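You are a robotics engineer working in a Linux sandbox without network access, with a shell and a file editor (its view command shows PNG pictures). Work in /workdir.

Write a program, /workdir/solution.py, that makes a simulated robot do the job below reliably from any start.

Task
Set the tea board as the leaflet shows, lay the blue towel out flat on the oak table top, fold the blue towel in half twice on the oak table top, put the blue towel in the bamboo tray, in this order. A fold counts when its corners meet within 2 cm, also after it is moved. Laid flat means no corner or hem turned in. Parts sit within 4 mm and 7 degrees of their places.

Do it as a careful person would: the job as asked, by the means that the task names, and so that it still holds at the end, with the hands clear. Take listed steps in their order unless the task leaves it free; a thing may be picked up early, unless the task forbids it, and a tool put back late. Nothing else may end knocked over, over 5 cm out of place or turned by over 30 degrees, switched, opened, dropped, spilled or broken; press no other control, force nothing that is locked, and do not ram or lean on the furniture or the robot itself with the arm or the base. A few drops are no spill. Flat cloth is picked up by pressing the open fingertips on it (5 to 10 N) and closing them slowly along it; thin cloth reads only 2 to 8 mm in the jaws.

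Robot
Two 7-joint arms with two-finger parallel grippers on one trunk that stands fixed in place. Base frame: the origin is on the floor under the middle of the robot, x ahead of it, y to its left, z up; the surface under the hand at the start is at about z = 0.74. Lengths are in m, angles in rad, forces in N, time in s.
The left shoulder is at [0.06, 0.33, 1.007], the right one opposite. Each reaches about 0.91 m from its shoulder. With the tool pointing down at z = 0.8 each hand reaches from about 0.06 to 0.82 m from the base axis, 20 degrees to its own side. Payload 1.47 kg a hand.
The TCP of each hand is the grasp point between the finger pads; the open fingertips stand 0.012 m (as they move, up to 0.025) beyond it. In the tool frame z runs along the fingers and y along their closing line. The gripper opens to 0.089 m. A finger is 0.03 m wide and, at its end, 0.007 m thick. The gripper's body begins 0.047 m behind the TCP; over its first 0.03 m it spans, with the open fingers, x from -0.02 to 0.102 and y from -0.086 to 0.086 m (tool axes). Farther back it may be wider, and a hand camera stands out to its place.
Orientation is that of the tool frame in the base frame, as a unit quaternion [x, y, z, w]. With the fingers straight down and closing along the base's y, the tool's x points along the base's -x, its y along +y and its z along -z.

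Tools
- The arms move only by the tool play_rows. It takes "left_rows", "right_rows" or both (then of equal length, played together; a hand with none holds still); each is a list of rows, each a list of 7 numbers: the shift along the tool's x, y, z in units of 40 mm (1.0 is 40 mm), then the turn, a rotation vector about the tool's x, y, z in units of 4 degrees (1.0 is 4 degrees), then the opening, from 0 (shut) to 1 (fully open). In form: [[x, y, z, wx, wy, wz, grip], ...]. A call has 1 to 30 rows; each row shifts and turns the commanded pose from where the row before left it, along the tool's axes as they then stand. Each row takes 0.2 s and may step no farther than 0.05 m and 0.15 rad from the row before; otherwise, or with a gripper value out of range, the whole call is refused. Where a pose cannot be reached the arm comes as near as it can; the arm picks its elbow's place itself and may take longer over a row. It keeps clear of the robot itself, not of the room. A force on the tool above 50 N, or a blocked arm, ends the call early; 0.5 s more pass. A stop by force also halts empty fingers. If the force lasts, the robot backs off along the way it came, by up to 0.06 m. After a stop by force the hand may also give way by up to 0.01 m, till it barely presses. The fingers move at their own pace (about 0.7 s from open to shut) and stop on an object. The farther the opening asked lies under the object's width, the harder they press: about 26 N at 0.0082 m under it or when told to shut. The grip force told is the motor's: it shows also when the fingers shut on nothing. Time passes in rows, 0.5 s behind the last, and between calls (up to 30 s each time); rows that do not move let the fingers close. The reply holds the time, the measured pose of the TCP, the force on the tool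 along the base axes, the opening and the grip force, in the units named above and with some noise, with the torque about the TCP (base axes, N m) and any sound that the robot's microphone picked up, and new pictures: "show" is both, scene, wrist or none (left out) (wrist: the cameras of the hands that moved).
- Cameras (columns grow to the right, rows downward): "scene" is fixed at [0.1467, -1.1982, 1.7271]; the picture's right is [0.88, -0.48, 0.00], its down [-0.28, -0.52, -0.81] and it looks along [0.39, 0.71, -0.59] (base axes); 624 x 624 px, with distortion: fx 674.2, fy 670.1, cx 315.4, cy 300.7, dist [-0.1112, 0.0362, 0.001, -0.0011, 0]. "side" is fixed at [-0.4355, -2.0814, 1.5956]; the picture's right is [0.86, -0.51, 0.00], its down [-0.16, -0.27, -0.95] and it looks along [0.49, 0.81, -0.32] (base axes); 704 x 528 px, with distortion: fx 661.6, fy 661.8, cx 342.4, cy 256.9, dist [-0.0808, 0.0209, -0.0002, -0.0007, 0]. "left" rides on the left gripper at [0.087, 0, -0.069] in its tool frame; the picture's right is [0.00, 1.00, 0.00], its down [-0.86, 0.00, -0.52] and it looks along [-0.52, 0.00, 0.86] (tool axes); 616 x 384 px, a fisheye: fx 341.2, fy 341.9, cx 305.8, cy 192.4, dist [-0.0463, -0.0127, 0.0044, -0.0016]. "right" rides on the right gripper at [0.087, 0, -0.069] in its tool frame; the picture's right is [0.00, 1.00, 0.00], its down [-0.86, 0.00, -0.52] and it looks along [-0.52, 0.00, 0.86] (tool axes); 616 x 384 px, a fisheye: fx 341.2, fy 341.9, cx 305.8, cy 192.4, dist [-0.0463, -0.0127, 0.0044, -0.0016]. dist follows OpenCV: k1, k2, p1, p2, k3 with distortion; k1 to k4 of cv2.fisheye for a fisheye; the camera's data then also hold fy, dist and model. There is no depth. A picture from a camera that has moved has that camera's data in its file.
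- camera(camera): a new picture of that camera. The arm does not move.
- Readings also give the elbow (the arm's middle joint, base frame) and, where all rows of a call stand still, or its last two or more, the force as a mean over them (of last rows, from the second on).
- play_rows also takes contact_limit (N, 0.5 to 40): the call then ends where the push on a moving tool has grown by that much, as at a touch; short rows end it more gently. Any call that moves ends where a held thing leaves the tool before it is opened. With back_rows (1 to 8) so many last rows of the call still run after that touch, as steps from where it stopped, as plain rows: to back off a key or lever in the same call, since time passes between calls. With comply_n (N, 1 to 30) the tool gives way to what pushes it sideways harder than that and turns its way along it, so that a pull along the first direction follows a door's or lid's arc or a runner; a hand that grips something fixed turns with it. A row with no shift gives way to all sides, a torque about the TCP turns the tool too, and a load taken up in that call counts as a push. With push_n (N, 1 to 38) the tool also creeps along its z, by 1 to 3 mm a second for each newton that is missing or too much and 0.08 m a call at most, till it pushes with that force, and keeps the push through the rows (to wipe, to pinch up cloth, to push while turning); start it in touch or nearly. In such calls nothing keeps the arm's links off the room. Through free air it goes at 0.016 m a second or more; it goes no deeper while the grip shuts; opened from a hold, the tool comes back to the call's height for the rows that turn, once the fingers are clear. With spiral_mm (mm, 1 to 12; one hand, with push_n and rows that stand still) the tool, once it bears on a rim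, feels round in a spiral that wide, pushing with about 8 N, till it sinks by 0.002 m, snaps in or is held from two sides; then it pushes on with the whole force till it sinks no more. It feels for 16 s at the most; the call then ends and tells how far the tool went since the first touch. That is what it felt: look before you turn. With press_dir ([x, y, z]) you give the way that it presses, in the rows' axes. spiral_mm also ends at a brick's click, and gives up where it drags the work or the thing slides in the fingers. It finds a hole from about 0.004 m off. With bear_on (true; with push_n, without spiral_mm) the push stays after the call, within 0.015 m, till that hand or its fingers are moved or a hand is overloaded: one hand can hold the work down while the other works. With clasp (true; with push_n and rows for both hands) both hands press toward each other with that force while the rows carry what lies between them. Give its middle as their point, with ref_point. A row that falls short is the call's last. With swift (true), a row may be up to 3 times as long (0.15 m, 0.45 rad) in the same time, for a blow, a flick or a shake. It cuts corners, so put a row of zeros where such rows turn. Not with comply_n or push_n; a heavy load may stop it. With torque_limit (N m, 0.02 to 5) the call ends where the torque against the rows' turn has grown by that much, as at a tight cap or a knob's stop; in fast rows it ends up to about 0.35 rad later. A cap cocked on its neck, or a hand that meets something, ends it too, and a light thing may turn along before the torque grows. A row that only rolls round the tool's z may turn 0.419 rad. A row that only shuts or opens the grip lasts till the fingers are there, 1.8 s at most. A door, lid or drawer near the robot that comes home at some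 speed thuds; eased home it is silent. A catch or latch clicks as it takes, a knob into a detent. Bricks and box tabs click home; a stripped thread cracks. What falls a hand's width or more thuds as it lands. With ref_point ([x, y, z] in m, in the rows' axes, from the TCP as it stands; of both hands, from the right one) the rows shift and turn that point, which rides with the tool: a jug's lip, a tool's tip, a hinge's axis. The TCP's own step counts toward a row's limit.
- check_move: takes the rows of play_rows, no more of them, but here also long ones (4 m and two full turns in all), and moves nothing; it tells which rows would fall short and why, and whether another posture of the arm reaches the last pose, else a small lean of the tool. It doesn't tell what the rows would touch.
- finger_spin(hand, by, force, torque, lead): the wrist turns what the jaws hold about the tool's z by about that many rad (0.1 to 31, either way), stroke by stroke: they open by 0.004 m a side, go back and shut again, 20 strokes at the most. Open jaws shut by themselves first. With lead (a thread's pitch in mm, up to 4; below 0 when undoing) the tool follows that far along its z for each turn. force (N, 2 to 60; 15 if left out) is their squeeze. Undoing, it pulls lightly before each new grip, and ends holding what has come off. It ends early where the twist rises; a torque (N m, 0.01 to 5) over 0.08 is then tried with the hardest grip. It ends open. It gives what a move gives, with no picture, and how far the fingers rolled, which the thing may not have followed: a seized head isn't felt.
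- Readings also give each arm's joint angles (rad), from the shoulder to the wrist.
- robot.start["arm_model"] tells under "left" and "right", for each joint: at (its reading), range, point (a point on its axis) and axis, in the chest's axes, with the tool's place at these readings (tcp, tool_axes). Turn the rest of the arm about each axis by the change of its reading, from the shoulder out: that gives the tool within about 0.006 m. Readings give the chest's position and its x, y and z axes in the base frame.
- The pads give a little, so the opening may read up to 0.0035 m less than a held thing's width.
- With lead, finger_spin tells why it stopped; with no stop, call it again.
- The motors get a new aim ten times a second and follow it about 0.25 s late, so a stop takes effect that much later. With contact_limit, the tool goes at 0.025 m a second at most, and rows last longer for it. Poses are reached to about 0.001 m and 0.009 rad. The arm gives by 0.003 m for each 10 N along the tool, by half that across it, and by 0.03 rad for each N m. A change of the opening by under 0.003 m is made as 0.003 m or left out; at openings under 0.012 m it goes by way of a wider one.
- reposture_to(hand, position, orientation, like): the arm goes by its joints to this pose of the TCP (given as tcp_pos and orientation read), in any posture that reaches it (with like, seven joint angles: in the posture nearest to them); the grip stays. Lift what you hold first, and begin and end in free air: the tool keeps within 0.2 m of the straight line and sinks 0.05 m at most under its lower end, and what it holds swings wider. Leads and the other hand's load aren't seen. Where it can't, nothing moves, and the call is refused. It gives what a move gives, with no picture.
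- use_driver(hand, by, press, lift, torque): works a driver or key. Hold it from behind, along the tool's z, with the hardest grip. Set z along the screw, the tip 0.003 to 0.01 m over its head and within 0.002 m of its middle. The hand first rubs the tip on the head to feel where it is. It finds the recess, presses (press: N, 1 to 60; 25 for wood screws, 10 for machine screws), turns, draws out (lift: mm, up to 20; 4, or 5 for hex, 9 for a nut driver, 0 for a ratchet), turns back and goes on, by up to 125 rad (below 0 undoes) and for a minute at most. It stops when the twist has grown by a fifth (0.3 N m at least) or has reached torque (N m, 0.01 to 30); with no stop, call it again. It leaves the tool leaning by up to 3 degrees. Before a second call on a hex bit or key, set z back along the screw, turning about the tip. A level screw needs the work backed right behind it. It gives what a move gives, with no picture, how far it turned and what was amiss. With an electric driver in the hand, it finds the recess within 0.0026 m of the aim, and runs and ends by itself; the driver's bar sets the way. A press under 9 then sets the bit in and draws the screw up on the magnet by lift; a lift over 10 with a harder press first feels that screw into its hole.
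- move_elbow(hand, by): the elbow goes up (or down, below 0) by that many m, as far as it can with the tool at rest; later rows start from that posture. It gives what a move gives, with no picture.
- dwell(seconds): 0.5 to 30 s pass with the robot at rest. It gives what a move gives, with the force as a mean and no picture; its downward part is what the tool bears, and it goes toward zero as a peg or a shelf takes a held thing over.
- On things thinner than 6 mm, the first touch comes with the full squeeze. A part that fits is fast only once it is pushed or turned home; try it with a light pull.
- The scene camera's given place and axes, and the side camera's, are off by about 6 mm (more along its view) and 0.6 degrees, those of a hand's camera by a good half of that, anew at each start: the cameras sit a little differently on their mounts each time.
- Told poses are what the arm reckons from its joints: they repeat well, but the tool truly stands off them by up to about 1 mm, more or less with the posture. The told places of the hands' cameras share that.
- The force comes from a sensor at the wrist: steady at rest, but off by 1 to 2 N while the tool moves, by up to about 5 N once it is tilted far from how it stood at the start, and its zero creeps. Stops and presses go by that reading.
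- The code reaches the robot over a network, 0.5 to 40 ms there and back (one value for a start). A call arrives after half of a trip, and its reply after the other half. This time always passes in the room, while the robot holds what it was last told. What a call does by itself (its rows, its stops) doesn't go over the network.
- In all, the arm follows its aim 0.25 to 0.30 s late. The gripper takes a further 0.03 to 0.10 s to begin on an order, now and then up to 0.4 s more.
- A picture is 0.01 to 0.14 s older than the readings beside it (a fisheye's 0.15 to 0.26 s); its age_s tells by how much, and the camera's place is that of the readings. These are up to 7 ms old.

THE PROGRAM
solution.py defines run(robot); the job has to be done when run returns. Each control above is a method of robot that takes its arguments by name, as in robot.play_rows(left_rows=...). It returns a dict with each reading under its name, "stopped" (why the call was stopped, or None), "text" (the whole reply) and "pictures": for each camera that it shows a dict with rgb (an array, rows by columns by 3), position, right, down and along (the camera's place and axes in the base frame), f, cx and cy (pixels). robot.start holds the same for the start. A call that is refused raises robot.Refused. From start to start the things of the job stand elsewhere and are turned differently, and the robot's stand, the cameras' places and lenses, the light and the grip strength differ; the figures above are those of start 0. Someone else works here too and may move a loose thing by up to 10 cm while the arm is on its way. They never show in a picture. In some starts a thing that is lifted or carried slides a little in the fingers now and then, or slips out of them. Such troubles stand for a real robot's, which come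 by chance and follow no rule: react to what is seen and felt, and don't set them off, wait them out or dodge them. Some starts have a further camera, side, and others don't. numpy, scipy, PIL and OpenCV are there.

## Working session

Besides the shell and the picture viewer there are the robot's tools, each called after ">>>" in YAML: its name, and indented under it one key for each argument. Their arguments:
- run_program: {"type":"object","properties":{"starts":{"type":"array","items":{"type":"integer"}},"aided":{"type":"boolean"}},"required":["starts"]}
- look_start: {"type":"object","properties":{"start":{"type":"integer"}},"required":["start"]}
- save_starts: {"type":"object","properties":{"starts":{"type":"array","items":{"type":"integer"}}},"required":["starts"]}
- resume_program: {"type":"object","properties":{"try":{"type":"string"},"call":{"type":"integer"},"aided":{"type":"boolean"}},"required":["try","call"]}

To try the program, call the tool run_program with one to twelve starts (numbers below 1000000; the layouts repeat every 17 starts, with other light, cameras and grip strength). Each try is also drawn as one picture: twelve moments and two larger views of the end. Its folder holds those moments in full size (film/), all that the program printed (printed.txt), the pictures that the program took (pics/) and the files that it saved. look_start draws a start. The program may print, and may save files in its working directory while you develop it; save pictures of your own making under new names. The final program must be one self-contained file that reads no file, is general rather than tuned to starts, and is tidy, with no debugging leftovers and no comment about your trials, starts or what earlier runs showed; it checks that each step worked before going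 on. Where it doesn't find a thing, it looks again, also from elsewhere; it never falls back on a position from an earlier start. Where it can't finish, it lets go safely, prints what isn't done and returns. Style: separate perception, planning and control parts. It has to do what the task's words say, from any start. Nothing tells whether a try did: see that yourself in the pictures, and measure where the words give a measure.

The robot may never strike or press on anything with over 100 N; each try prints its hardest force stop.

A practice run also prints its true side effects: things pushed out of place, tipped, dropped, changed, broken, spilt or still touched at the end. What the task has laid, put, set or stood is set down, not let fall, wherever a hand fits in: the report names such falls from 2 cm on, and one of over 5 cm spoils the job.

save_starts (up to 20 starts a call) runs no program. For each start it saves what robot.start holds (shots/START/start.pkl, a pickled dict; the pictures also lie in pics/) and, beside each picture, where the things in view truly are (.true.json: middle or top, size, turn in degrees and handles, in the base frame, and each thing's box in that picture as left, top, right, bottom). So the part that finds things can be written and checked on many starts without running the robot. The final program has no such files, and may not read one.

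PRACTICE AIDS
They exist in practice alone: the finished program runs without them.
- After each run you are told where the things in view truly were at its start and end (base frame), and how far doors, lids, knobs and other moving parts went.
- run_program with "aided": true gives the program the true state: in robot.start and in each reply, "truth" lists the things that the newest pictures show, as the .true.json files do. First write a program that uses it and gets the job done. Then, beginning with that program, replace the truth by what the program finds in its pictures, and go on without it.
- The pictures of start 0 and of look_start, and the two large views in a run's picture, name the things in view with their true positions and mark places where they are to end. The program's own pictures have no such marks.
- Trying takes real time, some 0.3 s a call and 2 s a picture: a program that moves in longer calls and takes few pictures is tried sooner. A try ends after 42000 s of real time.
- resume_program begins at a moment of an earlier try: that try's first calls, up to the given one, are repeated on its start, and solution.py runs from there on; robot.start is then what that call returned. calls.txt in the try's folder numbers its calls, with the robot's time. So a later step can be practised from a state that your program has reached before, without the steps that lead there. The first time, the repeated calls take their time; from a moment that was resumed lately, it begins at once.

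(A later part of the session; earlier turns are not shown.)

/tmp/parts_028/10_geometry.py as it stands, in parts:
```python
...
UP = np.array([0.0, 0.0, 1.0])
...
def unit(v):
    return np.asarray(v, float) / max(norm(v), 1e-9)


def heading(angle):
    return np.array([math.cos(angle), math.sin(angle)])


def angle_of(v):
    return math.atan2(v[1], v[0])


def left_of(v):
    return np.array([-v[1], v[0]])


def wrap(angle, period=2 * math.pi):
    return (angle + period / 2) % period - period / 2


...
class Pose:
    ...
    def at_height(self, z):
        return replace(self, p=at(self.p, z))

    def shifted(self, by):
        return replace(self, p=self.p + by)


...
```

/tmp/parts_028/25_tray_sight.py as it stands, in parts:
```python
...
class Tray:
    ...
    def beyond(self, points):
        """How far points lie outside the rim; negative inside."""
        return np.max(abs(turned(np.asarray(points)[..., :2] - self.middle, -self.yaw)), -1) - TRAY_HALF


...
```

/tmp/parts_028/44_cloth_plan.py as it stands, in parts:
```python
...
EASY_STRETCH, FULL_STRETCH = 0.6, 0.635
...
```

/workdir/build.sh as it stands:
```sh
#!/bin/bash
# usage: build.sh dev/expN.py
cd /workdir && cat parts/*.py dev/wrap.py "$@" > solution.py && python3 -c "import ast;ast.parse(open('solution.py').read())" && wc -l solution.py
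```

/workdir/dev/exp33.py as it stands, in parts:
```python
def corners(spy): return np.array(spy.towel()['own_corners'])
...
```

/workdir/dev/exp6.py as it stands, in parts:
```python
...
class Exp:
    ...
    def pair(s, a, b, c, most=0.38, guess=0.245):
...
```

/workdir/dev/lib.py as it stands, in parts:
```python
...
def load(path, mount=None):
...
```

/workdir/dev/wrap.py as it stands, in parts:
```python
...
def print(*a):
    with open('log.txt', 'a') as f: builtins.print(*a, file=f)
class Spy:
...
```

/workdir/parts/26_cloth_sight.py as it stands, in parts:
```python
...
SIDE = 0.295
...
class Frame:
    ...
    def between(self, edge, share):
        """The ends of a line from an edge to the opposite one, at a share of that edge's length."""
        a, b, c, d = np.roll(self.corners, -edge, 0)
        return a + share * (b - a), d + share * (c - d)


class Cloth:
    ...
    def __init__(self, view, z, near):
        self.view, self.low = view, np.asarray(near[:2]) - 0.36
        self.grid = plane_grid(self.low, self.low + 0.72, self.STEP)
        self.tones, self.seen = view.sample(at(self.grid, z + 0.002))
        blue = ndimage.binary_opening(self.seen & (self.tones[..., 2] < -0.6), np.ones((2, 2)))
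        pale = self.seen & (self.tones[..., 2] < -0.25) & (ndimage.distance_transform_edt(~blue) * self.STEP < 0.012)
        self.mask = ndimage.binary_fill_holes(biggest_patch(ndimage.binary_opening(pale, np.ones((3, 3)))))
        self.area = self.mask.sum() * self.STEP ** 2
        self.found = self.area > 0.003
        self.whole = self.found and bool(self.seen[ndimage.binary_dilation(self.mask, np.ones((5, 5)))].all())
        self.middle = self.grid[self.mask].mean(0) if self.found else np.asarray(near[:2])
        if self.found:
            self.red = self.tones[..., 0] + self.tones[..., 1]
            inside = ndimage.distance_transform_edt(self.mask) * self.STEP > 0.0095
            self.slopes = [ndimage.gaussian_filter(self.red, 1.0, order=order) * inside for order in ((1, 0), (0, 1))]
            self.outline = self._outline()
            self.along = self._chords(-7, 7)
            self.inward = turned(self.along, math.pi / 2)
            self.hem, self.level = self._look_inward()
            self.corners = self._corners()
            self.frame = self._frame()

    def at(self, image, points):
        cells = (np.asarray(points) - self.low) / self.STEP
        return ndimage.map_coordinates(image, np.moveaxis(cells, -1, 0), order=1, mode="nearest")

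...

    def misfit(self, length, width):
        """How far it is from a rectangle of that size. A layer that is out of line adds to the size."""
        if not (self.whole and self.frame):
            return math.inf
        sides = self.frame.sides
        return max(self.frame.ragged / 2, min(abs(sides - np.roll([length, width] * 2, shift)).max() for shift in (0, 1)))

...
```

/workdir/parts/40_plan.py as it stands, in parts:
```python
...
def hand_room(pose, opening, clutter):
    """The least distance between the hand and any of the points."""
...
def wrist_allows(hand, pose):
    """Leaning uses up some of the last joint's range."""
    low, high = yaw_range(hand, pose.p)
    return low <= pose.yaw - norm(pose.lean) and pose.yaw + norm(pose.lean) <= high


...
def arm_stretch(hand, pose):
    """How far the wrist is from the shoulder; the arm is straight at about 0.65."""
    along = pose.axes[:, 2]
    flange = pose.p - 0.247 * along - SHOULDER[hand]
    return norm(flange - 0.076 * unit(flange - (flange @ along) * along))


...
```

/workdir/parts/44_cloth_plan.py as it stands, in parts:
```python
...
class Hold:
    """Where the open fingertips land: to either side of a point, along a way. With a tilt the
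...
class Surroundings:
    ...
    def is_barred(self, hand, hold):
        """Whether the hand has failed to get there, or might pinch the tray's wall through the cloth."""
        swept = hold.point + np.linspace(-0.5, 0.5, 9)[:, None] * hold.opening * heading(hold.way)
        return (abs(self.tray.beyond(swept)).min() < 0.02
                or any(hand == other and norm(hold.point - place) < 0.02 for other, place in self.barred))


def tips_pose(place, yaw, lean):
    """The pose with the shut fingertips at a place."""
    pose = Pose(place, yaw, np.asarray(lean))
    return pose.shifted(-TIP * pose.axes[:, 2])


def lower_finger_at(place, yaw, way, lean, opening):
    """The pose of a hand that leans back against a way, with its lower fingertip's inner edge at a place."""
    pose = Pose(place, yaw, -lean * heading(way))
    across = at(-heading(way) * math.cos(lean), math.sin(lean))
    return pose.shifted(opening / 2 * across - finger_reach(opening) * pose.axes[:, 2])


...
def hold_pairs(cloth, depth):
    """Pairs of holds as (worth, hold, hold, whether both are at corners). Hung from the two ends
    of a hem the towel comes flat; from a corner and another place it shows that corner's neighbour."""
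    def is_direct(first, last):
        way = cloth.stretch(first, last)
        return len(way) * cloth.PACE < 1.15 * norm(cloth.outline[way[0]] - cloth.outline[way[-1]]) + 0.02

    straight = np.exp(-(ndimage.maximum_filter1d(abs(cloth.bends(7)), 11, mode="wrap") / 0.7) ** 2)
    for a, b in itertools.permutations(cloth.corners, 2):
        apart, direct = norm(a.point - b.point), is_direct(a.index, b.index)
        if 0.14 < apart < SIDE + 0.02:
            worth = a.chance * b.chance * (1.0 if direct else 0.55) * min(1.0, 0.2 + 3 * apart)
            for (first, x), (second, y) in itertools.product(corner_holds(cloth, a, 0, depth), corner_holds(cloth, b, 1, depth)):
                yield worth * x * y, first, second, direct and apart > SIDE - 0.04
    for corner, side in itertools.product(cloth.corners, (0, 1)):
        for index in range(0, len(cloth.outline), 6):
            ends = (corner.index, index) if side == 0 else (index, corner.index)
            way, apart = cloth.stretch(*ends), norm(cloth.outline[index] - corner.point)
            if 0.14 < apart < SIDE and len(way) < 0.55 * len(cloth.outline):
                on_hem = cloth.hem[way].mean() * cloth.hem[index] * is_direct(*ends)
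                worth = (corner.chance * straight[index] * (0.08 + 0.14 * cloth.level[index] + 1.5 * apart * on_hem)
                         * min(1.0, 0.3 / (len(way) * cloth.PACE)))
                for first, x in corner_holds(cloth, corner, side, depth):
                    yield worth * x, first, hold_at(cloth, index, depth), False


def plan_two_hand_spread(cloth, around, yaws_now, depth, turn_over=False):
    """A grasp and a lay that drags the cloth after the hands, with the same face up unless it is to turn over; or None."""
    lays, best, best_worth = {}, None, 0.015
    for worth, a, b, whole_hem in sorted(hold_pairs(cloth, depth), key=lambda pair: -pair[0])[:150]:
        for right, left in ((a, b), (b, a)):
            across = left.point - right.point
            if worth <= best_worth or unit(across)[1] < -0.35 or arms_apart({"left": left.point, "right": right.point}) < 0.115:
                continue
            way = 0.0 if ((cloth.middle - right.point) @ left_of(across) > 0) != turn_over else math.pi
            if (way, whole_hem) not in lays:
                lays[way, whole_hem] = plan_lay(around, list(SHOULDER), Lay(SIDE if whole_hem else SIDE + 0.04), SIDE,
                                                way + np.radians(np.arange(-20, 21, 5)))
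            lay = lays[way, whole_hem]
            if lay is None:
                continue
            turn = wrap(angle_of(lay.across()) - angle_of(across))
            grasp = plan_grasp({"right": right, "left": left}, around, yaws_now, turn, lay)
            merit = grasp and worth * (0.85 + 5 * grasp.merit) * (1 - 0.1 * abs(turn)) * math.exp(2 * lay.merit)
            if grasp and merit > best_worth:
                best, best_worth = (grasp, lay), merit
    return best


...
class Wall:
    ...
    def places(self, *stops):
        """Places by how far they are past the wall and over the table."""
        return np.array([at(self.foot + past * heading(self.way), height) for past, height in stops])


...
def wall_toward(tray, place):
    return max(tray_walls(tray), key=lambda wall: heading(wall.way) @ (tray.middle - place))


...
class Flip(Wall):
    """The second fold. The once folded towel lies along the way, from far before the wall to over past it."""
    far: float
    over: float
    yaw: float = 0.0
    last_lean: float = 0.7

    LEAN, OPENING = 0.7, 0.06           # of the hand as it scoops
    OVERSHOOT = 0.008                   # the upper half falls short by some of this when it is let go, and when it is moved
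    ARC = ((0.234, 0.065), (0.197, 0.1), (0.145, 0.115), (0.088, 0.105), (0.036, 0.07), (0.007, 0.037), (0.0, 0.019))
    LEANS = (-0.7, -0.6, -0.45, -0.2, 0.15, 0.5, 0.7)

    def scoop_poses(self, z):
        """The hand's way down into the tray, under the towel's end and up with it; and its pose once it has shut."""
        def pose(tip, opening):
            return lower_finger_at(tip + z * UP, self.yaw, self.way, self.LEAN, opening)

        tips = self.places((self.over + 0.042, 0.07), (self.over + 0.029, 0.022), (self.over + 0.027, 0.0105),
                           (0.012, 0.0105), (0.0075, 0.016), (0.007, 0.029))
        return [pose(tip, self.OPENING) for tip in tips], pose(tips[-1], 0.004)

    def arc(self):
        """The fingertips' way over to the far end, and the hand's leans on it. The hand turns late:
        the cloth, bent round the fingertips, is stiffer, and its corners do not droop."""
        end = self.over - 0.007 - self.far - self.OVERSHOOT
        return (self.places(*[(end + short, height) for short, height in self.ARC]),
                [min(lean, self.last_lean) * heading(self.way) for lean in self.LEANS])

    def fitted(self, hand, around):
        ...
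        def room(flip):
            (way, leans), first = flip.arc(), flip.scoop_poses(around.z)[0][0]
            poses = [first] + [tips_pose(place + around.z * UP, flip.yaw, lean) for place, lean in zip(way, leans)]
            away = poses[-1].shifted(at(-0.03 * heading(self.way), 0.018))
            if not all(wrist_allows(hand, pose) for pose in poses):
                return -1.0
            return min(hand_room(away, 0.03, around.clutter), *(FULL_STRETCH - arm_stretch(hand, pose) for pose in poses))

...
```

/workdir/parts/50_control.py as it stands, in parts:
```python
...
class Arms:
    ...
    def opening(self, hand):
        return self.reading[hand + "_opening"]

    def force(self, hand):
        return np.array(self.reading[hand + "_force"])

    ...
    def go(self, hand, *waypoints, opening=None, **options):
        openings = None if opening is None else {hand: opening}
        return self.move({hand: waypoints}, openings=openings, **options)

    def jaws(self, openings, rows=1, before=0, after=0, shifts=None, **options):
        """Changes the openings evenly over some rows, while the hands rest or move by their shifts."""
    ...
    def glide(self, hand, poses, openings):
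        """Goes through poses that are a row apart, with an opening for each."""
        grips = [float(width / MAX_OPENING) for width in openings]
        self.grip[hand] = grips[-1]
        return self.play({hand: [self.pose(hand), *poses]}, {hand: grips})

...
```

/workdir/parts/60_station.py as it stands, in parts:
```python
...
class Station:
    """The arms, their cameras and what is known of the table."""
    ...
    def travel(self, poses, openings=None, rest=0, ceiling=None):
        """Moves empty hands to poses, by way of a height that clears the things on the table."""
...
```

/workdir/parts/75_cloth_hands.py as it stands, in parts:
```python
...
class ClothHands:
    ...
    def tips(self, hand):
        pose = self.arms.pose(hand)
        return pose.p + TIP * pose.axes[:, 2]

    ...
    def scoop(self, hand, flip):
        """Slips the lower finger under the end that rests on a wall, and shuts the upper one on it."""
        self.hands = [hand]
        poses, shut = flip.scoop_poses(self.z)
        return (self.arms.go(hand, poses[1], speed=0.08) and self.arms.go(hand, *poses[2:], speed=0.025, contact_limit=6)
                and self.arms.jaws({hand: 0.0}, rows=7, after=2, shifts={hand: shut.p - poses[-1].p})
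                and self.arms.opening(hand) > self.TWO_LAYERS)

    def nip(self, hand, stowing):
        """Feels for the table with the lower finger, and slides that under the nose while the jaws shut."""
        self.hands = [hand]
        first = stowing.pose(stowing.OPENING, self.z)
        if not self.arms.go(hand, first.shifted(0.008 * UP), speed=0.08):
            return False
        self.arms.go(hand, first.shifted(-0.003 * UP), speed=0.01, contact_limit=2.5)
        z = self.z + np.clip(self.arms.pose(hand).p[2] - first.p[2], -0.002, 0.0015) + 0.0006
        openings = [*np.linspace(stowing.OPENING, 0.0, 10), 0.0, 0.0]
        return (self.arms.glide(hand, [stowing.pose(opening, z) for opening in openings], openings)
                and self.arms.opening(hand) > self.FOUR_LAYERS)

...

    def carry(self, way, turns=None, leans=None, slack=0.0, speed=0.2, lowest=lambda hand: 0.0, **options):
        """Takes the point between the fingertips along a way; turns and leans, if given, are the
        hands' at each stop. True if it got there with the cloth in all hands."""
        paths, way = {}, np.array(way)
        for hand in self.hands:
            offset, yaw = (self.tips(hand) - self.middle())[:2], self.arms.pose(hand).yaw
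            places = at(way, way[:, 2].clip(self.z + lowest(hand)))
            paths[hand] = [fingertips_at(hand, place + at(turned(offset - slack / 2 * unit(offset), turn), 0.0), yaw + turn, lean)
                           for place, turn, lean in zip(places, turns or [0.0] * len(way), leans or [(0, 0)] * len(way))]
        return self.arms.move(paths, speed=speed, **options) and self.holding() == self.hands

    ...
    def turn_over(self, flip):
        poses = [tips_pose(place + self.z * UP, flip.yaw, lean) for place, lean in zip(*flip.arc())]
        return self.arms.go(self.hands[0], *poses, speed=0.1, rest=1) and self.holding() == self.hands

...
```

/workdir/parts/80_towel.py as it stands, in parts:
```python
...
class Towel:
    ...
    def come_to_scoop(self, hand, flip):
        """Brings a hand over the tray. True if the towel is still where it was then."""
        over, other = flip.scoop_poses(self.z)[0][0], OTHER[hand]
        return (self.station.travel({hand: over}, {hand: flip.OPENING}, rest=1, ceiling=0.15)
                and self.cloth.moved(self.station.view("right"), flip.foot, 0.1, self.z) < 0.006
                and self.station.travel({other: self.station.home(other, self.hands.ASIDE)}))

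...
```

```bash
cd /workdir; cp -r parts old/parts_045b; python3 - <<'EOF'
import re
def sub(path, old, new, count=1):
    s = open(path).read()
    assert s.count(old) >= 1, (path, old)
    open(path, 'w').write(s.replace(old, new, count))

P = 'parts/44_cloth_plan.py'
# scoop
sub(P, '''    LEAN, OPENING = 0.7, 0.06           # of the hand as it scoops
    OVERSHOOT = 0.008                   # the upper half falls short by some of this when it is let go, and when it is moved
''', '''    LEAN, OPENING = 1.0, 0.06           # of the hand as it scoops
    OVERSHOOT = 0.002                   # the upper half slides back a little when it is moved
''')
s = open(P).read()
a = s.index('    def scoop_poses(self, z):'); b = s.index('    def arc(self):')
s = s[:a] + '''    def finger_at(self, past, height, opening, z):
        return lower_finger_at(self.places((past, z + height))[0], self.yaw, self.way, self.LEAN, opening)

    def scoop_poses(self, z):
        """The hand's way down into the tray and under the towel's end."""
        stops = (self.over + 0.045, 0.07), (self.over + 0.03, 0.024), (self.over + 0.028, 0.012), (0.01, 0.012)
        return [self.finger_at(past, height, self.OPENING, z) for past, height in stops]

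    def bite(self, opening, z):
        """The hand as it shuts. The lower finger waits for the upper one, or the end would slide off it."""
        return self.finger_at(0.0095, np.interp(opening, (0.0, 0.024), (0.0245, 0.012)), max(opening, 0.003), z)

''' + s[b:]
open(P, 'w').write(s)
sub(P, 'end = self.over - 0.007 - self.far - self.OVERSHOOT', 'end = self.over - 0.009 - self.far - self.OVERSHOOT')
sub(P, '''            (way, leans), first = flip.arc(), flip.scoop_poses(around.z)[0][0]
            poses = [first] + [tips_pose(place + around.z * UP, flip.yaw, lean) for place, lean in zip(way, leans)]
''', '''            poses = flip.scoop_poses(around.z) + flip.arc(around.z)
''')
sub(P, '''    def arc(self):
        """The fingertips' way over to the far end, and the hand's leans on it. The hand turns late:
        the cloth, bent round the fingertips, is stiffer, and its corners do not droop."""
''', '''    def arc(self, z):
        """The hand's way over to the far end. It turns late: the cloth, bent round the
        fingertips, is stiffer, and its corners do not droop."""
''')
sub(P, '''        return (self.places(*[(end + short, height) for short, height in self.ARC]),
                [min(lean, self.last_lean) * heading(self.way) for lean in self.LEANS])
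''', '''        places = self.places(*[(end + short, z + height) for short, height in self.ARC])
        return [tips_pose(place, self.yaw, min(lean, self.last_lean) * heading(self.way)) for place, lean in zip(places, self.LEANS)]
''')
# barred
sub(P, '''        return (abs(self.tray.beyond(swept)).min() < 0.02
''', '''        swept = swept[:, None] + np.linspace(-0.015, 0.015, 5)[:, None] * left_of(heading(hold.way))
        return (abs(self.tray.beyond(swept)).min() < 0.006
''')
# pairs
sub(P, '''    straight = np.exp(''', '''    def fullness(apart):
        """A side that is shorter than the others has a hem turned in across it."""
        nearly_open = cloth.frame and cloth.area > 0.7 * SIDE ** 2
        return 0.4 if nearly_open and apart < min(cloth.frame.sides.max(), SIDE) - 0.02 else 1.0

    straight = np.exp(''')
sub(P, "worth = a.chance * b.chance * (1.0 if direct else 0.55) * min(1.0, 0.2 + 3 * apart)",
       "worth = a.chance * b.chance * (1.0 if direct else 0.55) * min(1.0, 0.2 + 3 * apart) * fullness(apart)")
sub(P, "* min(1.0, 0.3 / (len(way) * cloth.PACE)))", "* min(1.0, 0.3 / (len(way) * cloth.PACE)) * fullness(apart))")
sub(P, '''def plan_two_hand_spread(cloth, around, yaws_now, depth, turn_over=False):
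    """A grasp and a lay that drags the cloth after the hands, with the same face up unless it is to turn over; or None."""
    lays, best, best_worth = {}, None, 0.015
    for worth, a, b, whole_hem in sorted(hold_pairs(cloth, depth), key=lambda pair: -pair[0])[:150]:
''', '''def peel_pairs(cloth, open_side):
    """Pairs of small pinches on the upper half of a doubled towel, near the long edge that faces open_side."""
    frame = cloth.frame
    edge = max(np.argsort(frame.sides)[2:], key=lambda edge: np.subtract(*frame.between(edge, 0.5)) @ heading(open_side))

    def hold(share):
        near, far = frame.between(edge, share)
        return Hold(near + 0.034 * unit(far - near), angle_of(far - near), 0.034, thickest=0.0035)

    for first, last in itertools.product((0.085, 0.17, 0.255), repeat=2):
        yield 1 - 1.5 * (first + last), hold(first), hold(1 - last), True


def plan_two_hand_spread(cloth, around, yaws_now, depth, turn_over=False):
    """A grasp and a lay that drags the cloth after the hands, with the same face up unless it is to turn over; or None."""
    return plan_pair(hold_pairs(cloth, depth), cloth, around, yaws_now, turn_over)


def plan_peel(open_side, cloth, around, yaws_now, _):
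    """The same for a towel that lies doubled, where a hold at an edge would take both halves."""
    return plan_pair(peel_pairs(cloth, open_side), cloth, around, yaws_now) if cloth.is_doubled() else None


def plan_pair(pairs, cloth, around, yaws_now, turn_over=False):
    lays, best, best_worth = {}, None, 0.01
    for worth, a, b, whole_hem in sorted(pairs, key=lambda pair: -pair[0])[:150]:
''')
open(P, 'a').write('''

def plan_pats(cloth, open_side, hand, around, yaw_now, depths):
    """Poses of the shut fingertips on the plane of the folded towel, at depths within the corner
    that faces open_side; None if the hand cannot get there."""
    corner = max(cloth.frame.corners, key=lambda corner: corner @ heading(open_side))
    inward = unit(cloth.frame.corners.mean(0) - corner)
    for yaw in sorted(wrap(angle_of(inward) + math.pi / 2, math.pi) + math.pi * np.arange(-2, 3), key=lambda yaw: abs(yaw - yaw_now)):
        poses = [tips_pose(at(corner + depth * inward, cloth.z), yaw, (0.0, 0.0)) for depth in depths]
        if all(wrist_allows(hand, pose) and arm_stretch(hand, pose) < FULL_STRETCH and hand_room(pose, 0.0, around.clutter) > 0.002
               for pose in poses):
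            return poses
    return None
''')

S = 'parts/26_cloth_sight.py'
sub(S, "self.view, self.low = view, np.asarray(near[:2]) - 0.36", "self.view, self.z, self.low = view, z, np.asarray(near[:2]) - 0.36")
sub(S, '''    def misfit(self''', '''    def is_doubled(self):
        """Whether it lies about as if folded once."""
        sides = np.sort(self.frame.sides) if self.frame else np.zeros(4)
        return sides[2:].mean() > 0.26 and 0.11 < sides[:2].mean() < 0.18 and 0.38 < self.area / SIDE ** 2 < 0.6

    def misfit(self''')

H = 'parts/75_cloth_hands.py'
s = open(H).read()
a = s.index('        poses, shut = flip.scoop_poses'); b = s.index('    def nip(')
s = s[:a] + '''        poses, openings = flip.scoop_poses(self.z), [*np.linspace(flip.OPENING, 0.0, 11), 0.0, 0.0]
        return (self.arms.go(hand, poses[1], speed=0.08) and self.arms.go(hand, *poses[2:], speed=0.025, contact_limit=6)
                and self.arms.glide(hand, [flip.bite(opening, self.z) for opening in openings], openings)
                and self.arms.opening(hand) > self.TWO_LAYERS)

''' + s[b:]
open(H, 'w').write(s)
sub(H, "and self.arms.opening(hand) > self.FOUR_LAYERS)", "and self.FOUR_LAYERS < self.arms.opening(hand) < 2 * self.FOUR_LAYERS)")
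sub(H, '''        poses = [tips_pose(place + self.z * UP, flip.yaw, lean) for place, lean in zip(*flip.arc())]
        return self.arms.go(self.hands[0], *poses, speed=0.1, rest=1)''', '''        return self.arms.go(self.hands[0], *flip.arc(self.z), speed=0.1, rest=1)''')
sub(H, '''    def carry(self''', '''    def pat(self, hand, pose):
        """Presses the shut fingertips on the folded towel; returns the height at which they come to rest."""
        over = pose.shifted(0.03 * UP)
        self.arms.go(hand, self.arms.pose(hand).at_height(over.p[2]), over, pose.shifted(0.005 * UP), speed=0.08)
        self.arms.jaws({hand: 0.0}, rows=9, push_n=5)
        return self.tips(hand)[2]

    def carry(self''')
T = 'parts/80_towel.py'
sub(T, "flip.scoop_poses(self.z)[0][0]", "flip.scoop_poses(self.z)[0]")
EOF
cat > dev/exp35.py <<'EOF'
def run(robot):
    spy = Spy(robot); st = Station(spy); spy.station = st; A = st.arms; z = st.z; hand = 'left'
    try:
        truth = spy.truth
        if not [t for t in truth if 'tray' in t['name']]: print('no tray'); return
        t = [t for t in truth if 'tray' in t['name']][0]; print(t)
        tray = Tray(np.array(t['centre'][:2]), wrap(math.radians(t['yaw']), math.pi / 2), 1.0)
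        wall = wall_toward(tray, tray.middle - [0, 0.3])
        for lean in (0.9, 1.0, 1.1):
            Flip.LEAN = lean
            flips = [Flip(wall.foot + 0.025 * heading(0), wall.way, SIDE - 0.027, 0.027, yaw) for yaw in wrap(wall.way + math.pi / 2, math.pi) + math.pi * np.arange(-2, 3)]
            flips = [f for f in flips if all(wrist_allows(hand, p) for p in f.scoop_poses(z) + f.arc(z))]
            print('lean', lean, [(round(f.yaw, 2), [round(arm_stretch(hand, p), 3) for p in f.scoop_poses(z)]) for f in flips])
            flip = flips[0]; poses = flip.scoop_poses(z)
            print('travel', st.travel({hand: poses[0]}, {hand: flip.OPENING}, rest=1, ceiling=0.15), A.force(hand))
            print('down', A.go(hand, poses[1], speed=0.08, rest=2), A.force(hand))
            print('in', A.go(hand, *poses[2:], speed=0.025, contact_limit=6, rest=2), A.force(hand), (1000 * (A.pose(hand).p - poses[-1].p)).round(1), A.pose(hand).lean)
            low = flip.finger_at(0.012, 0.0, flip.OPENING, z)
            print('floor', A.go(hand, low, speed=0.006, contact_limit=2), A.force(hand), spy.last['left_moment'], 'tip height', (1000 * (A.pose(hand).p - low.p)).round(1))
            A.go(hand, poses[-1], speed=0.03, rest=1)
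            openings = [*np.linspace(flip.OPENING, 0.0, 11), 0.0, 0.0]
            print('bite', A.glide(hand, [flip.bite(o, z) for o in openings], openings), A.force(hand), A.opening(hand))
            print('up', A.go(hand, flip.arc(z)[0].shifted(0.02 * UP), speed=0.1), A.force(hand))
    except Exception as e:
        print(traceback.format_exc())
EOF
./build.sh dev/exp35.py; python3 - <<'EOF'
import pickle, json, glob
for S in (0,2,4,1):
    for f in glob.glob(f'/workdir/shots/{S}/pics/*.true.json'):
        print(S, f[-22:], [ (t['name'], t.get('centre'), t.get('yaw')) for t in json.load(open(f))['things'] if 'tray' in t['name'] or 'towel' in t['name']])
EOF
grep -n "class Tray" -A22 parts/25_tray_sight.py
```

```text
2630 solution.py
0 ics/000_side.true.json [('blue towel', [0.584, -0.027, 0.759], None), ('cloth tray', None, -90.0), ('bamboo tray', [0.48, 0.26, 0.751], -90.0)]
0 cs/000_scene.true.json [('blue towel', [0.584, -0.027, 0.759], None), ('cloth tray', None, -90.0), ('bamboo tray', [0.48, 0.26, 0.751], -90.0)]
0 cs/000_right.true.json [('blue towel', [0.584, -0.027, 0.759], None), ('cloth tray', None, -90.0), ('bamboo tray', [0.48, 0.26, 0.751], -90.0)]
0 ics/000_left.true.json [('blue towel', [0.584, -0.027, 0.759], None), ('cloth tray', None, -90.0), ('bamboo tray', [0.48, 0.26, 0.751], -90.0)]
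2 ics/000_side.true.json [('blue towel', [0.38, 0.051, 0.759], None), ('cloth tray', None, -90.0), ('bamboo tray', [0.33, 0.31, 0.751], -90.0)]
2 cs/000_scene.true.json [('blue towel', [0.38, 0.051, 0.759], None), ('cloth tray', None, -90.0), ('bamboo tray', [0.33, 0.31, 0.751], -90.0)]
2 cs/000_right.true.json [('blue towel', [0.38, 0.051, 0.759], None), ('cloth tray', None, -90.0), ('bamboo tray', [0.33, 0.31, 0.751], -90.0)]
2 ics/000_left.true.json [('blue towel', [0.38, 0.051, 0.759], None), ('cloth tray', None, -90.0), ('bamboo tray', [0.33, 0.31, 0.751], -90.0)]
4 ics/000_side.true.json [('blue towel', [0.441, 0.11, 0.759], None), ('cloth tray', None, -90.0), ('bamboo tray', [0.38, 0.36, 0.751], -90.0)]
4 cs/000_scene.true.json [('blue towel', [0.441, 0.11, 0.759], None), ('cloth tray', None, -90.0), ('bamboo tray', [0.38, 0.36, 0.751], -90.0)]
4 cs/000_right.true.json [('blue towel', [0.441, 0.11, 0.759], None), ('cloth tray', None, -90.0), ('bamboo tray', [0.38, 0.36, 0.751], -90.0)]
4 ics/000_left.true.json [('blue towel', [0.441, 0.11, 0.759], None), ('cloth tray', None, -90.0), ('bamboo tray', [0.38, 0.36, 0.751], -90.0)]
1 ics/000_side.true.json [('blue towel', [0.537, 0.049, 0.759], None), ('cloth tray', None, -90.0), ('bamboo tray', [0.43, 0.31, 0.751], -90.0)]
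1 cs/000_scene.true.json [('blue towel', [0.537, 0.049, 0.759], None), ('cloth tray', None, -90.0), ('bamboo tray', [0.43, 0.31, 0.751], -90.0)]
1 cs/000_right.true.json [('blue towel', [0.537, 0.049, 0.759], None), ('cloth tray', None, -90.0), ('bamboo tray', [0.43, 0.31, 0.751], -90.0)]
1 ics/000_left.true.json [('blue towel', [0.537, 0.049, 0.759], None), ('cloth tray', None, -90.0), ('bamboo tray', [0.43, 0.31, 0.751], -90.0)]
8:class Tray:
9-    middle: np.ndarray
10-    yaw: float
11-    quality: float = 0.0
12-
13-    def rim(self, count=30):
14-        """Points along the middle of the rim, and the ways out from them."""
15-        outs = np.repeat(turned(spokes(4), self.yaw), count, axis=0)
16-        along = np.tile(np.linspace(-1, 1, count), 4)[:, None] * turned(outs, math.pi / 2)
17-        return self.middle + TRAY_HALF * (outs + along), outs
18-
19-    def beyond(self, points):
20-        """How far points lie outside the rim; negative inside."""
21-        return np.max(abs(turned(np.asarray(points)[..., :2] - self.middle, -self.yaw)), -1) - TRAY_HALF
22-
23-
24-def rim_contrast(view, points, outs, z):
25-    """How much lighter wood is at points than beside them, where a wall would face the camera."""
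26-    toward = np.sign(np.sum((view.place[:2] - points) * outs, -1, keepdims=True))
27-    (top, seen), (wall, seen_too) = (view.sample(at(points + toward * outs * by, z + TRAY_RIM)) for by in (0.0, 0.0055))
28-    wooden = (np.minimum(top[..., 2], wall[..., 2]) > -0.14) & (np.maximum(top[..., 1], wall[..., 1]) < 0.11)
29-    usable = seen & seen_too & (np.minimum(top[..., 2], wall[..., 2]) > -0.3)
30-    return np.tanh((top[..., 0] - wall[..., 0]) / 0.15) * (wooden & usable), usable
```

```bash
cd /workdir; sed -i "s/'tray' in t\['name'\]/'bamboo' in t['name']/g" dev/exp35.py; ./build.sh dev/exp35.py
```

```text
2630 solution.py
```

>>> run_program:
  starts: [0,2,4,1,5]
  aided: true

```text
start 0: the program ran to its end; ended at 44 s after 21 calls; force stops 0; side effects: none; picture: runs/046_start0/film.png
truly, at the start (base frame, m): tea board middle [0.66, -0.407, 0.748], turned -89.0 degrees; clay teapot middle [0.502, -0.495, 0.772], turned 179.0 degrees; tea infuser middle [0.403, -0.421, 0.759], turned -100.0 degrees; teapot lid middle [0.495, -0.362, 0.756], turned -91.0 degrees; tea cup middle [0.496, -0.182, 0.76], turned 107.0 degrees; tea cup middle [0.408, -0.296, 0.76], turned 3.0 degrees; tea cup middle [0.609, -0.19, 0.76], turned 135.0 degrees; tea cup middle [0.499, -0.28, 0.76], turned -60.0 degrees; blue towel middle [0.584, -0.027, 0.759], its own corners [[0.627, 0.016, 0.748], [0.61, -0.097, 0.741], [0.575, -0.031, 0.787], [0.605, 0.104, 0.741]], 29% lying open; oak table top top [0.665, -0.09, 0.74], turned -90.0 degrees; cloth tray top [0.48, 0.26, 0.745], turned -90.0 degrees; bamboo tray middle [0.48, 0.26, 0.751], turned -90.0 degrees; tea set leaflet middle [0.87, -0.343, 0.873], turned -87.0 degrees
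truly, at the end (base frame, m): tea board middle [0.66, -0.407, 0.748], turned -89.0 degrees; clay teapot middle [0.502, -0.495, 0.772], turned 179.0 degrees; tea infuser middle [0.403, -0.421, 0.759], turned -100.0 degrees; teapot lid middle [0.495, -0.362, 0.756], turned -91.0 degrees; tea cup middle [0.496, -0.182, 0.76], turned 107.0 degrees; tea cup middle [0.408, -0.296, 0.76], turned 3.0 degrees; tea cup middle [0.609, -0.19, 0.76], turned 135.0 degrees; tea cup middle [0.499, -0.28, 0.76], turned -60.0 degrees; blue towel middle [0.584, -0.027, 0.759], its own corners [[0.627, 0.016, 0.748], [0.61, -0.097, 0.741], [0.575, -0.031, 0.787], [0.605, 0.104, 0.741]], 29% lying open; oak table top top [0.665, -0.09, 0.74], turned -90.0 degrees; cloth tray top [0.483, 0.227, 0.745], turned -93.0 degrees; bamboo tray middle [0.483, 0.227, 0.751], turned -93.0 degrees; tea set leaflet middle [0.87, -0.343, 0.873], turned -87.0 degrees

start 2: the program ran to its end; ended at 45 s after 22 calls; force stops 0; side effects: cloth tray was pushed out of place; picture: runs/046_start2/film.png
truly, at the start (base frame, m): tea board middle [0.482, -0.299, 0.748], turned -89.0 degrees; clay teapot middle [0.297, -0.469, 0.772], turned -54.0 degrees; tea infuser middle [0.273, -0.253, 0.759], turned -122.0 degrees; teapot lid middle [0.305, -0.344, 0.756], turned -88.0 degrees; tea cup middle [0.198, -0.107, 0.76], turned -62.0 degrees; tea cup middle [0.443, -0.119, 0.76], turned 63.0 degrees; tea cup middle [0.278, -0.062, 0.76], turned 103.0 degrees; tea cup middle [0.342, -0.154, 0.76], turned -90.0 degrees; blue towel middle [0.38, 0.051, 0.759], its own corners [[0.415, 0.106, 0.749], [0.419, -0.016, 0.741], [0.364, -0.002, 0.757], [0.368, 0.187, 0.741]],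 29% lying open; oak table top top [0.515, -0.04, 0.74], turned -90.0 degrees; cloth tray top [0.33, 0.31, 0.745], turned -90.0 degrees; bamboo tray middle [0.33, 0.31, 0.751], turned -90.0 degrees; tea set leaflet middle [0.707, -0.315, 0.873], turned -94.0 degrees
truly, at the end (base frame, m): tea board middle [0.482, -0.299, 0.748], turned -89.0 degrees; clay teapot middle [0.297, -0.469, 0.772], turned -54.0 degrees; tea infuser middle [0.273, -0.253, 0.759], turned -122.0 degrees; teapot lid middle [0.305, -0.344, 0.756], turned -88.0 degrees; tea cup middle [0.198, -0.107, 0.76], turned -62.0 degrees; tea cup middle [0.443, -0.119, 0.76], turned 63.0 degrees; tea cup middle [0.278, -0.062, 0.76], turned 103.0 degrees; tea cup middle [0.342, -0.154, 0.76], turned -90.0 degrees; blue towel middle [0.38, 0.05, 0.759], its own corners [[0.415, 0.106, 0.748], [0.419, -0.016, 0.741], [0.364, -0.002, 0.757], [0.367, 0.154, 0.741]], 27% lying open; oak table top top [0.515, -0.04, 0.74], turned -90.0 degrees; cloth tray top [0.33, 0.258, 0.745], turned -90.0 degrees; bamboo tray middle [0.33, 0.258, 0.751], turned -90.0 degrees; tea set leaflet middle [0.707, -0.315, 0.873], turned -94.0 degrees

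start 4: the program ran to its end; ended at 44 s after 21 calls; force stops 0; side effects: cloth tray was pushed out of place; picture: runs/046_start4/film.png
truly, at the start (base frame, m): tea board middle [0.55, -0.218, 0.748], turned -85.0 degrees; clay teapot middle [0.38, -0.404, 0.772], turned -16.0 degrees; tea infuser middle [0.306, -0.269, 0.759], turned -91.0 degrees; teapot lid middle [0.391, -0.273, 0.756], turned -101.0 degrees; tea cup middle [0.283, -0.054, 0.76], turned -82.0 degrees; tea cup middle [0.386, -0.04, 0.76], turned 117.0 degrees; tea cup middle [0.307, -0.181, 0.76], turned -143.0 degrees; tea cup middle [0.391, -0.184, 0.76], turned -125.0 degrees; blue towel middle [0.441, 0.11, 0.759], its own corners [[0.48, 0.161, 0.741], [0.463, 0.041, 0.741], [0.437, 0.128, 0.787], [0.421, 0.226, 0.741]], 26% lying open; oak table top top [0.565, 0.01, 0.74], turned -90.0 degrees; cloth tray top [0.38, 0.36, 0.745], turned -90.0 degrees; bamboo tray middle [0.38, 0.36, 0.751], turned -90.0 degrees; tea set leaflet middle [0.776, -0.229, 0.873], turned -88.0 degrees
truly, at the end (base frame, m): tea board middle [0.55, -0.218, 0.748], turned -85.0 degrees; clay teapot middle [0.38, -0.404, 0.772], turned -16.0 degrees; tea infuser middle [0.306, -0.269, 0.759], turned -91.0 degrees; teapot lid middle [0.391, -0.273, 0.756], turned -101.0 degrees; tea cup middle [0.283, -0.054, 0.76], turned -82.0 degrees; tea cup middle [0.386, -0.04, 0.76], turned 117.0 degrees; tea cup middle [0.307, -0.181, 0.76], turned -143.0 degrees; tea cup middle [0.391, -0.184, 0.76], turned -125.0 degrees; blue towel middle [0.441, 0.109, 0.759], its own corners [[0.482, 0.162, 0.741], [0.463, 0.041, 0.741], [0.436, 0.127, 0.788], [0.421, 0.19, 0.741]], 25% lying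 open; oak table top top [0.565, 0.01, 0.74], turned -90.0 degrees; cloth tray top [0.38, 0.307, 0.745], turned -90.0 degrees; bamboo tray middle [0.38, 0.307, 0.751], turned -90.0 degrees; tea set leaflet middle [0.776, -0.229, 0.873], turned -88.0 degrees

start 1: the program ran to its end; ended at 43 s after 21 calls; force stops 0; side effects: cloth tray was pushed out of place; picture: runs/046_start1/film.png
truly, at the start (base frame, m): tea board middle [0.586, -0.259, 0.748], turned -88.0 degrees; clay teapot middle [0.46, -0.466, 0.772], turned 97.0 degrees; tea infuser middle [0.346, -0.331, 0.759], turned -95.0 degrees; teapot lid middle [0.444, -0.339, 0.756], turned -156.0 degrees; tea cup middle [0.362, -0.011, 0.76], turned 138.0 degrees; tea cup middle [0.393, -0.112, 0.76], turned -116.0 degrees; tea cup middle [0.362, -0.211, 0.76], turned 48.0 degrees; tea cup middle [0.447, -0.191, 0.76], turned -73.0 degrees; blue towel middle [0.537, 0.049, 0.759], its own corners [[0.562, 0.103, 0.744], [0.569, -0.014, 0.741], [0.537, 0.038, 0.794], [0.508, 0.179, 0.741]], 26% lying open; oak table top top [0.615, -0.04, 0.74], turned -90.0 degrees; cloth tray top [0.43, 0.31, 0.745], turned -90.0 degrees; bamboo tray middle [0.43, 0.31, 0.751], turned -90.0 degrees; tea set leaflet middle [0.819, -0.229, 0.873], turned -91.0 degrees
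truly, at the end (base frame, m): tea board middle [0.586, -0.259, 0.748], turned -88.0 degrees; clay teapot middle [0.46, -0.466, 0.772], turned 97.0 degrees; tea infuser middle [0.346, -0.331, 0.759], turned -95.0 degrees; teapot lid middle [0.444, -0.339, 0.756], turned -156.0 degrees; tea cup middle [0.362, -0.011, 0.76], turned 138.0 degrees; tea cup middle [0.393, -0.112, 0.76], turned -116.0 degrees; tea cup middle [0.362, -0.211, 0.76], turned 48.0 degrees; tea cup middle [0.447, -0.191, 0.76], turned -73.0 degrees; blue towel middle [0.537, 0.047, 0.76], its own corners [[0.562, 0.102, 0.744], [0.569, -0.014, 0.741], [0.538, 0.038, 0.793], [0.505, 0.113, 0.742]], 21% lying open; oak table top top [0.615, -0.04, 0.74], turned -90.0 degrees; cloth tray top [0.431, 0.221, 0.745], turned -93.0 degrees; bamboo tray middle [0.431, 0.221, 0.751], turned -93.0 degrees; tea set leaflet middle [0.819, -0.229, 0.873], turned -91.0 degrees

start 5: the program ran to its end; ended at 43 s after 21 calls; force stops 1, the hardest at 50 N; side effects: cloth tray was pushed out of place; picture: runs/046_start5/film.png
truly, at the start (base frame, m): tea board middle [0.508, -0.208, 0.748], turned -89.0 degrees; clay teapot middle [0.331, -0.415, 0.772], turned -112.0 degrees; tea infuser middle [0.248, -0.252, 0.759], turned -52.0 degrees; teapot lid middle [0.305, -0.147, 0.756], turned 81.0 degrees; tea cup middle [0.213, -0.045, 0.76], turned 28.0 degrees; tea cup middle [0.328, -0.036, 0.76], turned -83.0 degrees; tea cup middle [0.35, -0.261, 0.76], turned -89.0 degrees; tea cup middle [0.427, -0.02, 0.76], turned -134.0 degrees; blue towel middle [0.429, 0.145, 0.757], its own corners [[0.466, 0.195, 0.745], [0.459, 0.072, 0.741], [0.281, 0.133, 0.741], [0.445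, 0.275, 0.741]], 34% lying open; oak table top top [0.515, 0.06, 0.74], turned -90.0 degrees; cloth tray top [0.33, 0.41, 0.745], turned -90.0 degrees; tea set leaflet middle [0.714, -0.14, 0.873], turned -89.0 degrees; bamboo tray middle [0.33, 0.41, 0.751], turned -90.0 degrees
truly, at the end (base frame, m): tea board middle [0.508, -0.208, 0.748], turned -89.0 degrees; clay teapot middle [0.331, -0.415, 0.772], turned -112.0 degrees; tea infuser middle [0.248, -0.252, 0.759], turned -52.0 degrees; teapot lid middle [0.305, -0.147, 0.756], turned 81.0 degrees; tea cup middle [0.213, -0.045, 0.76], turned 28.0 degrees; tea cup middle [0.328, -0.036, 0.76], turned -83.0 degrees; tea cup middle [0.35, -0.261, 0.76], turned -89.0 degrees; tea cup middle [0.427, -0.02, 0.76], turned -134.0 degrees; blue towel middle [0.43, 0.139, 0.757], its own corners [[0.47, 0.19, 0.742], [0.459, 0.072, 0.741], [0.283, 0.133, 0.741], [0.446, 0.221, 0.741]], 29% lying open; oak table top top [0.515, 0.06, 0.74], turned -90.0 degrees; cloth tray top [0.335, 0.324, 0.745], turned -96.0 degrees; bamboo tray middle [0.335, 0.324, 0.751], turned -96.0 degrees; tea set leaflet middle [0.714, -0.14, 0.873], turned -89.0 degrees
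```

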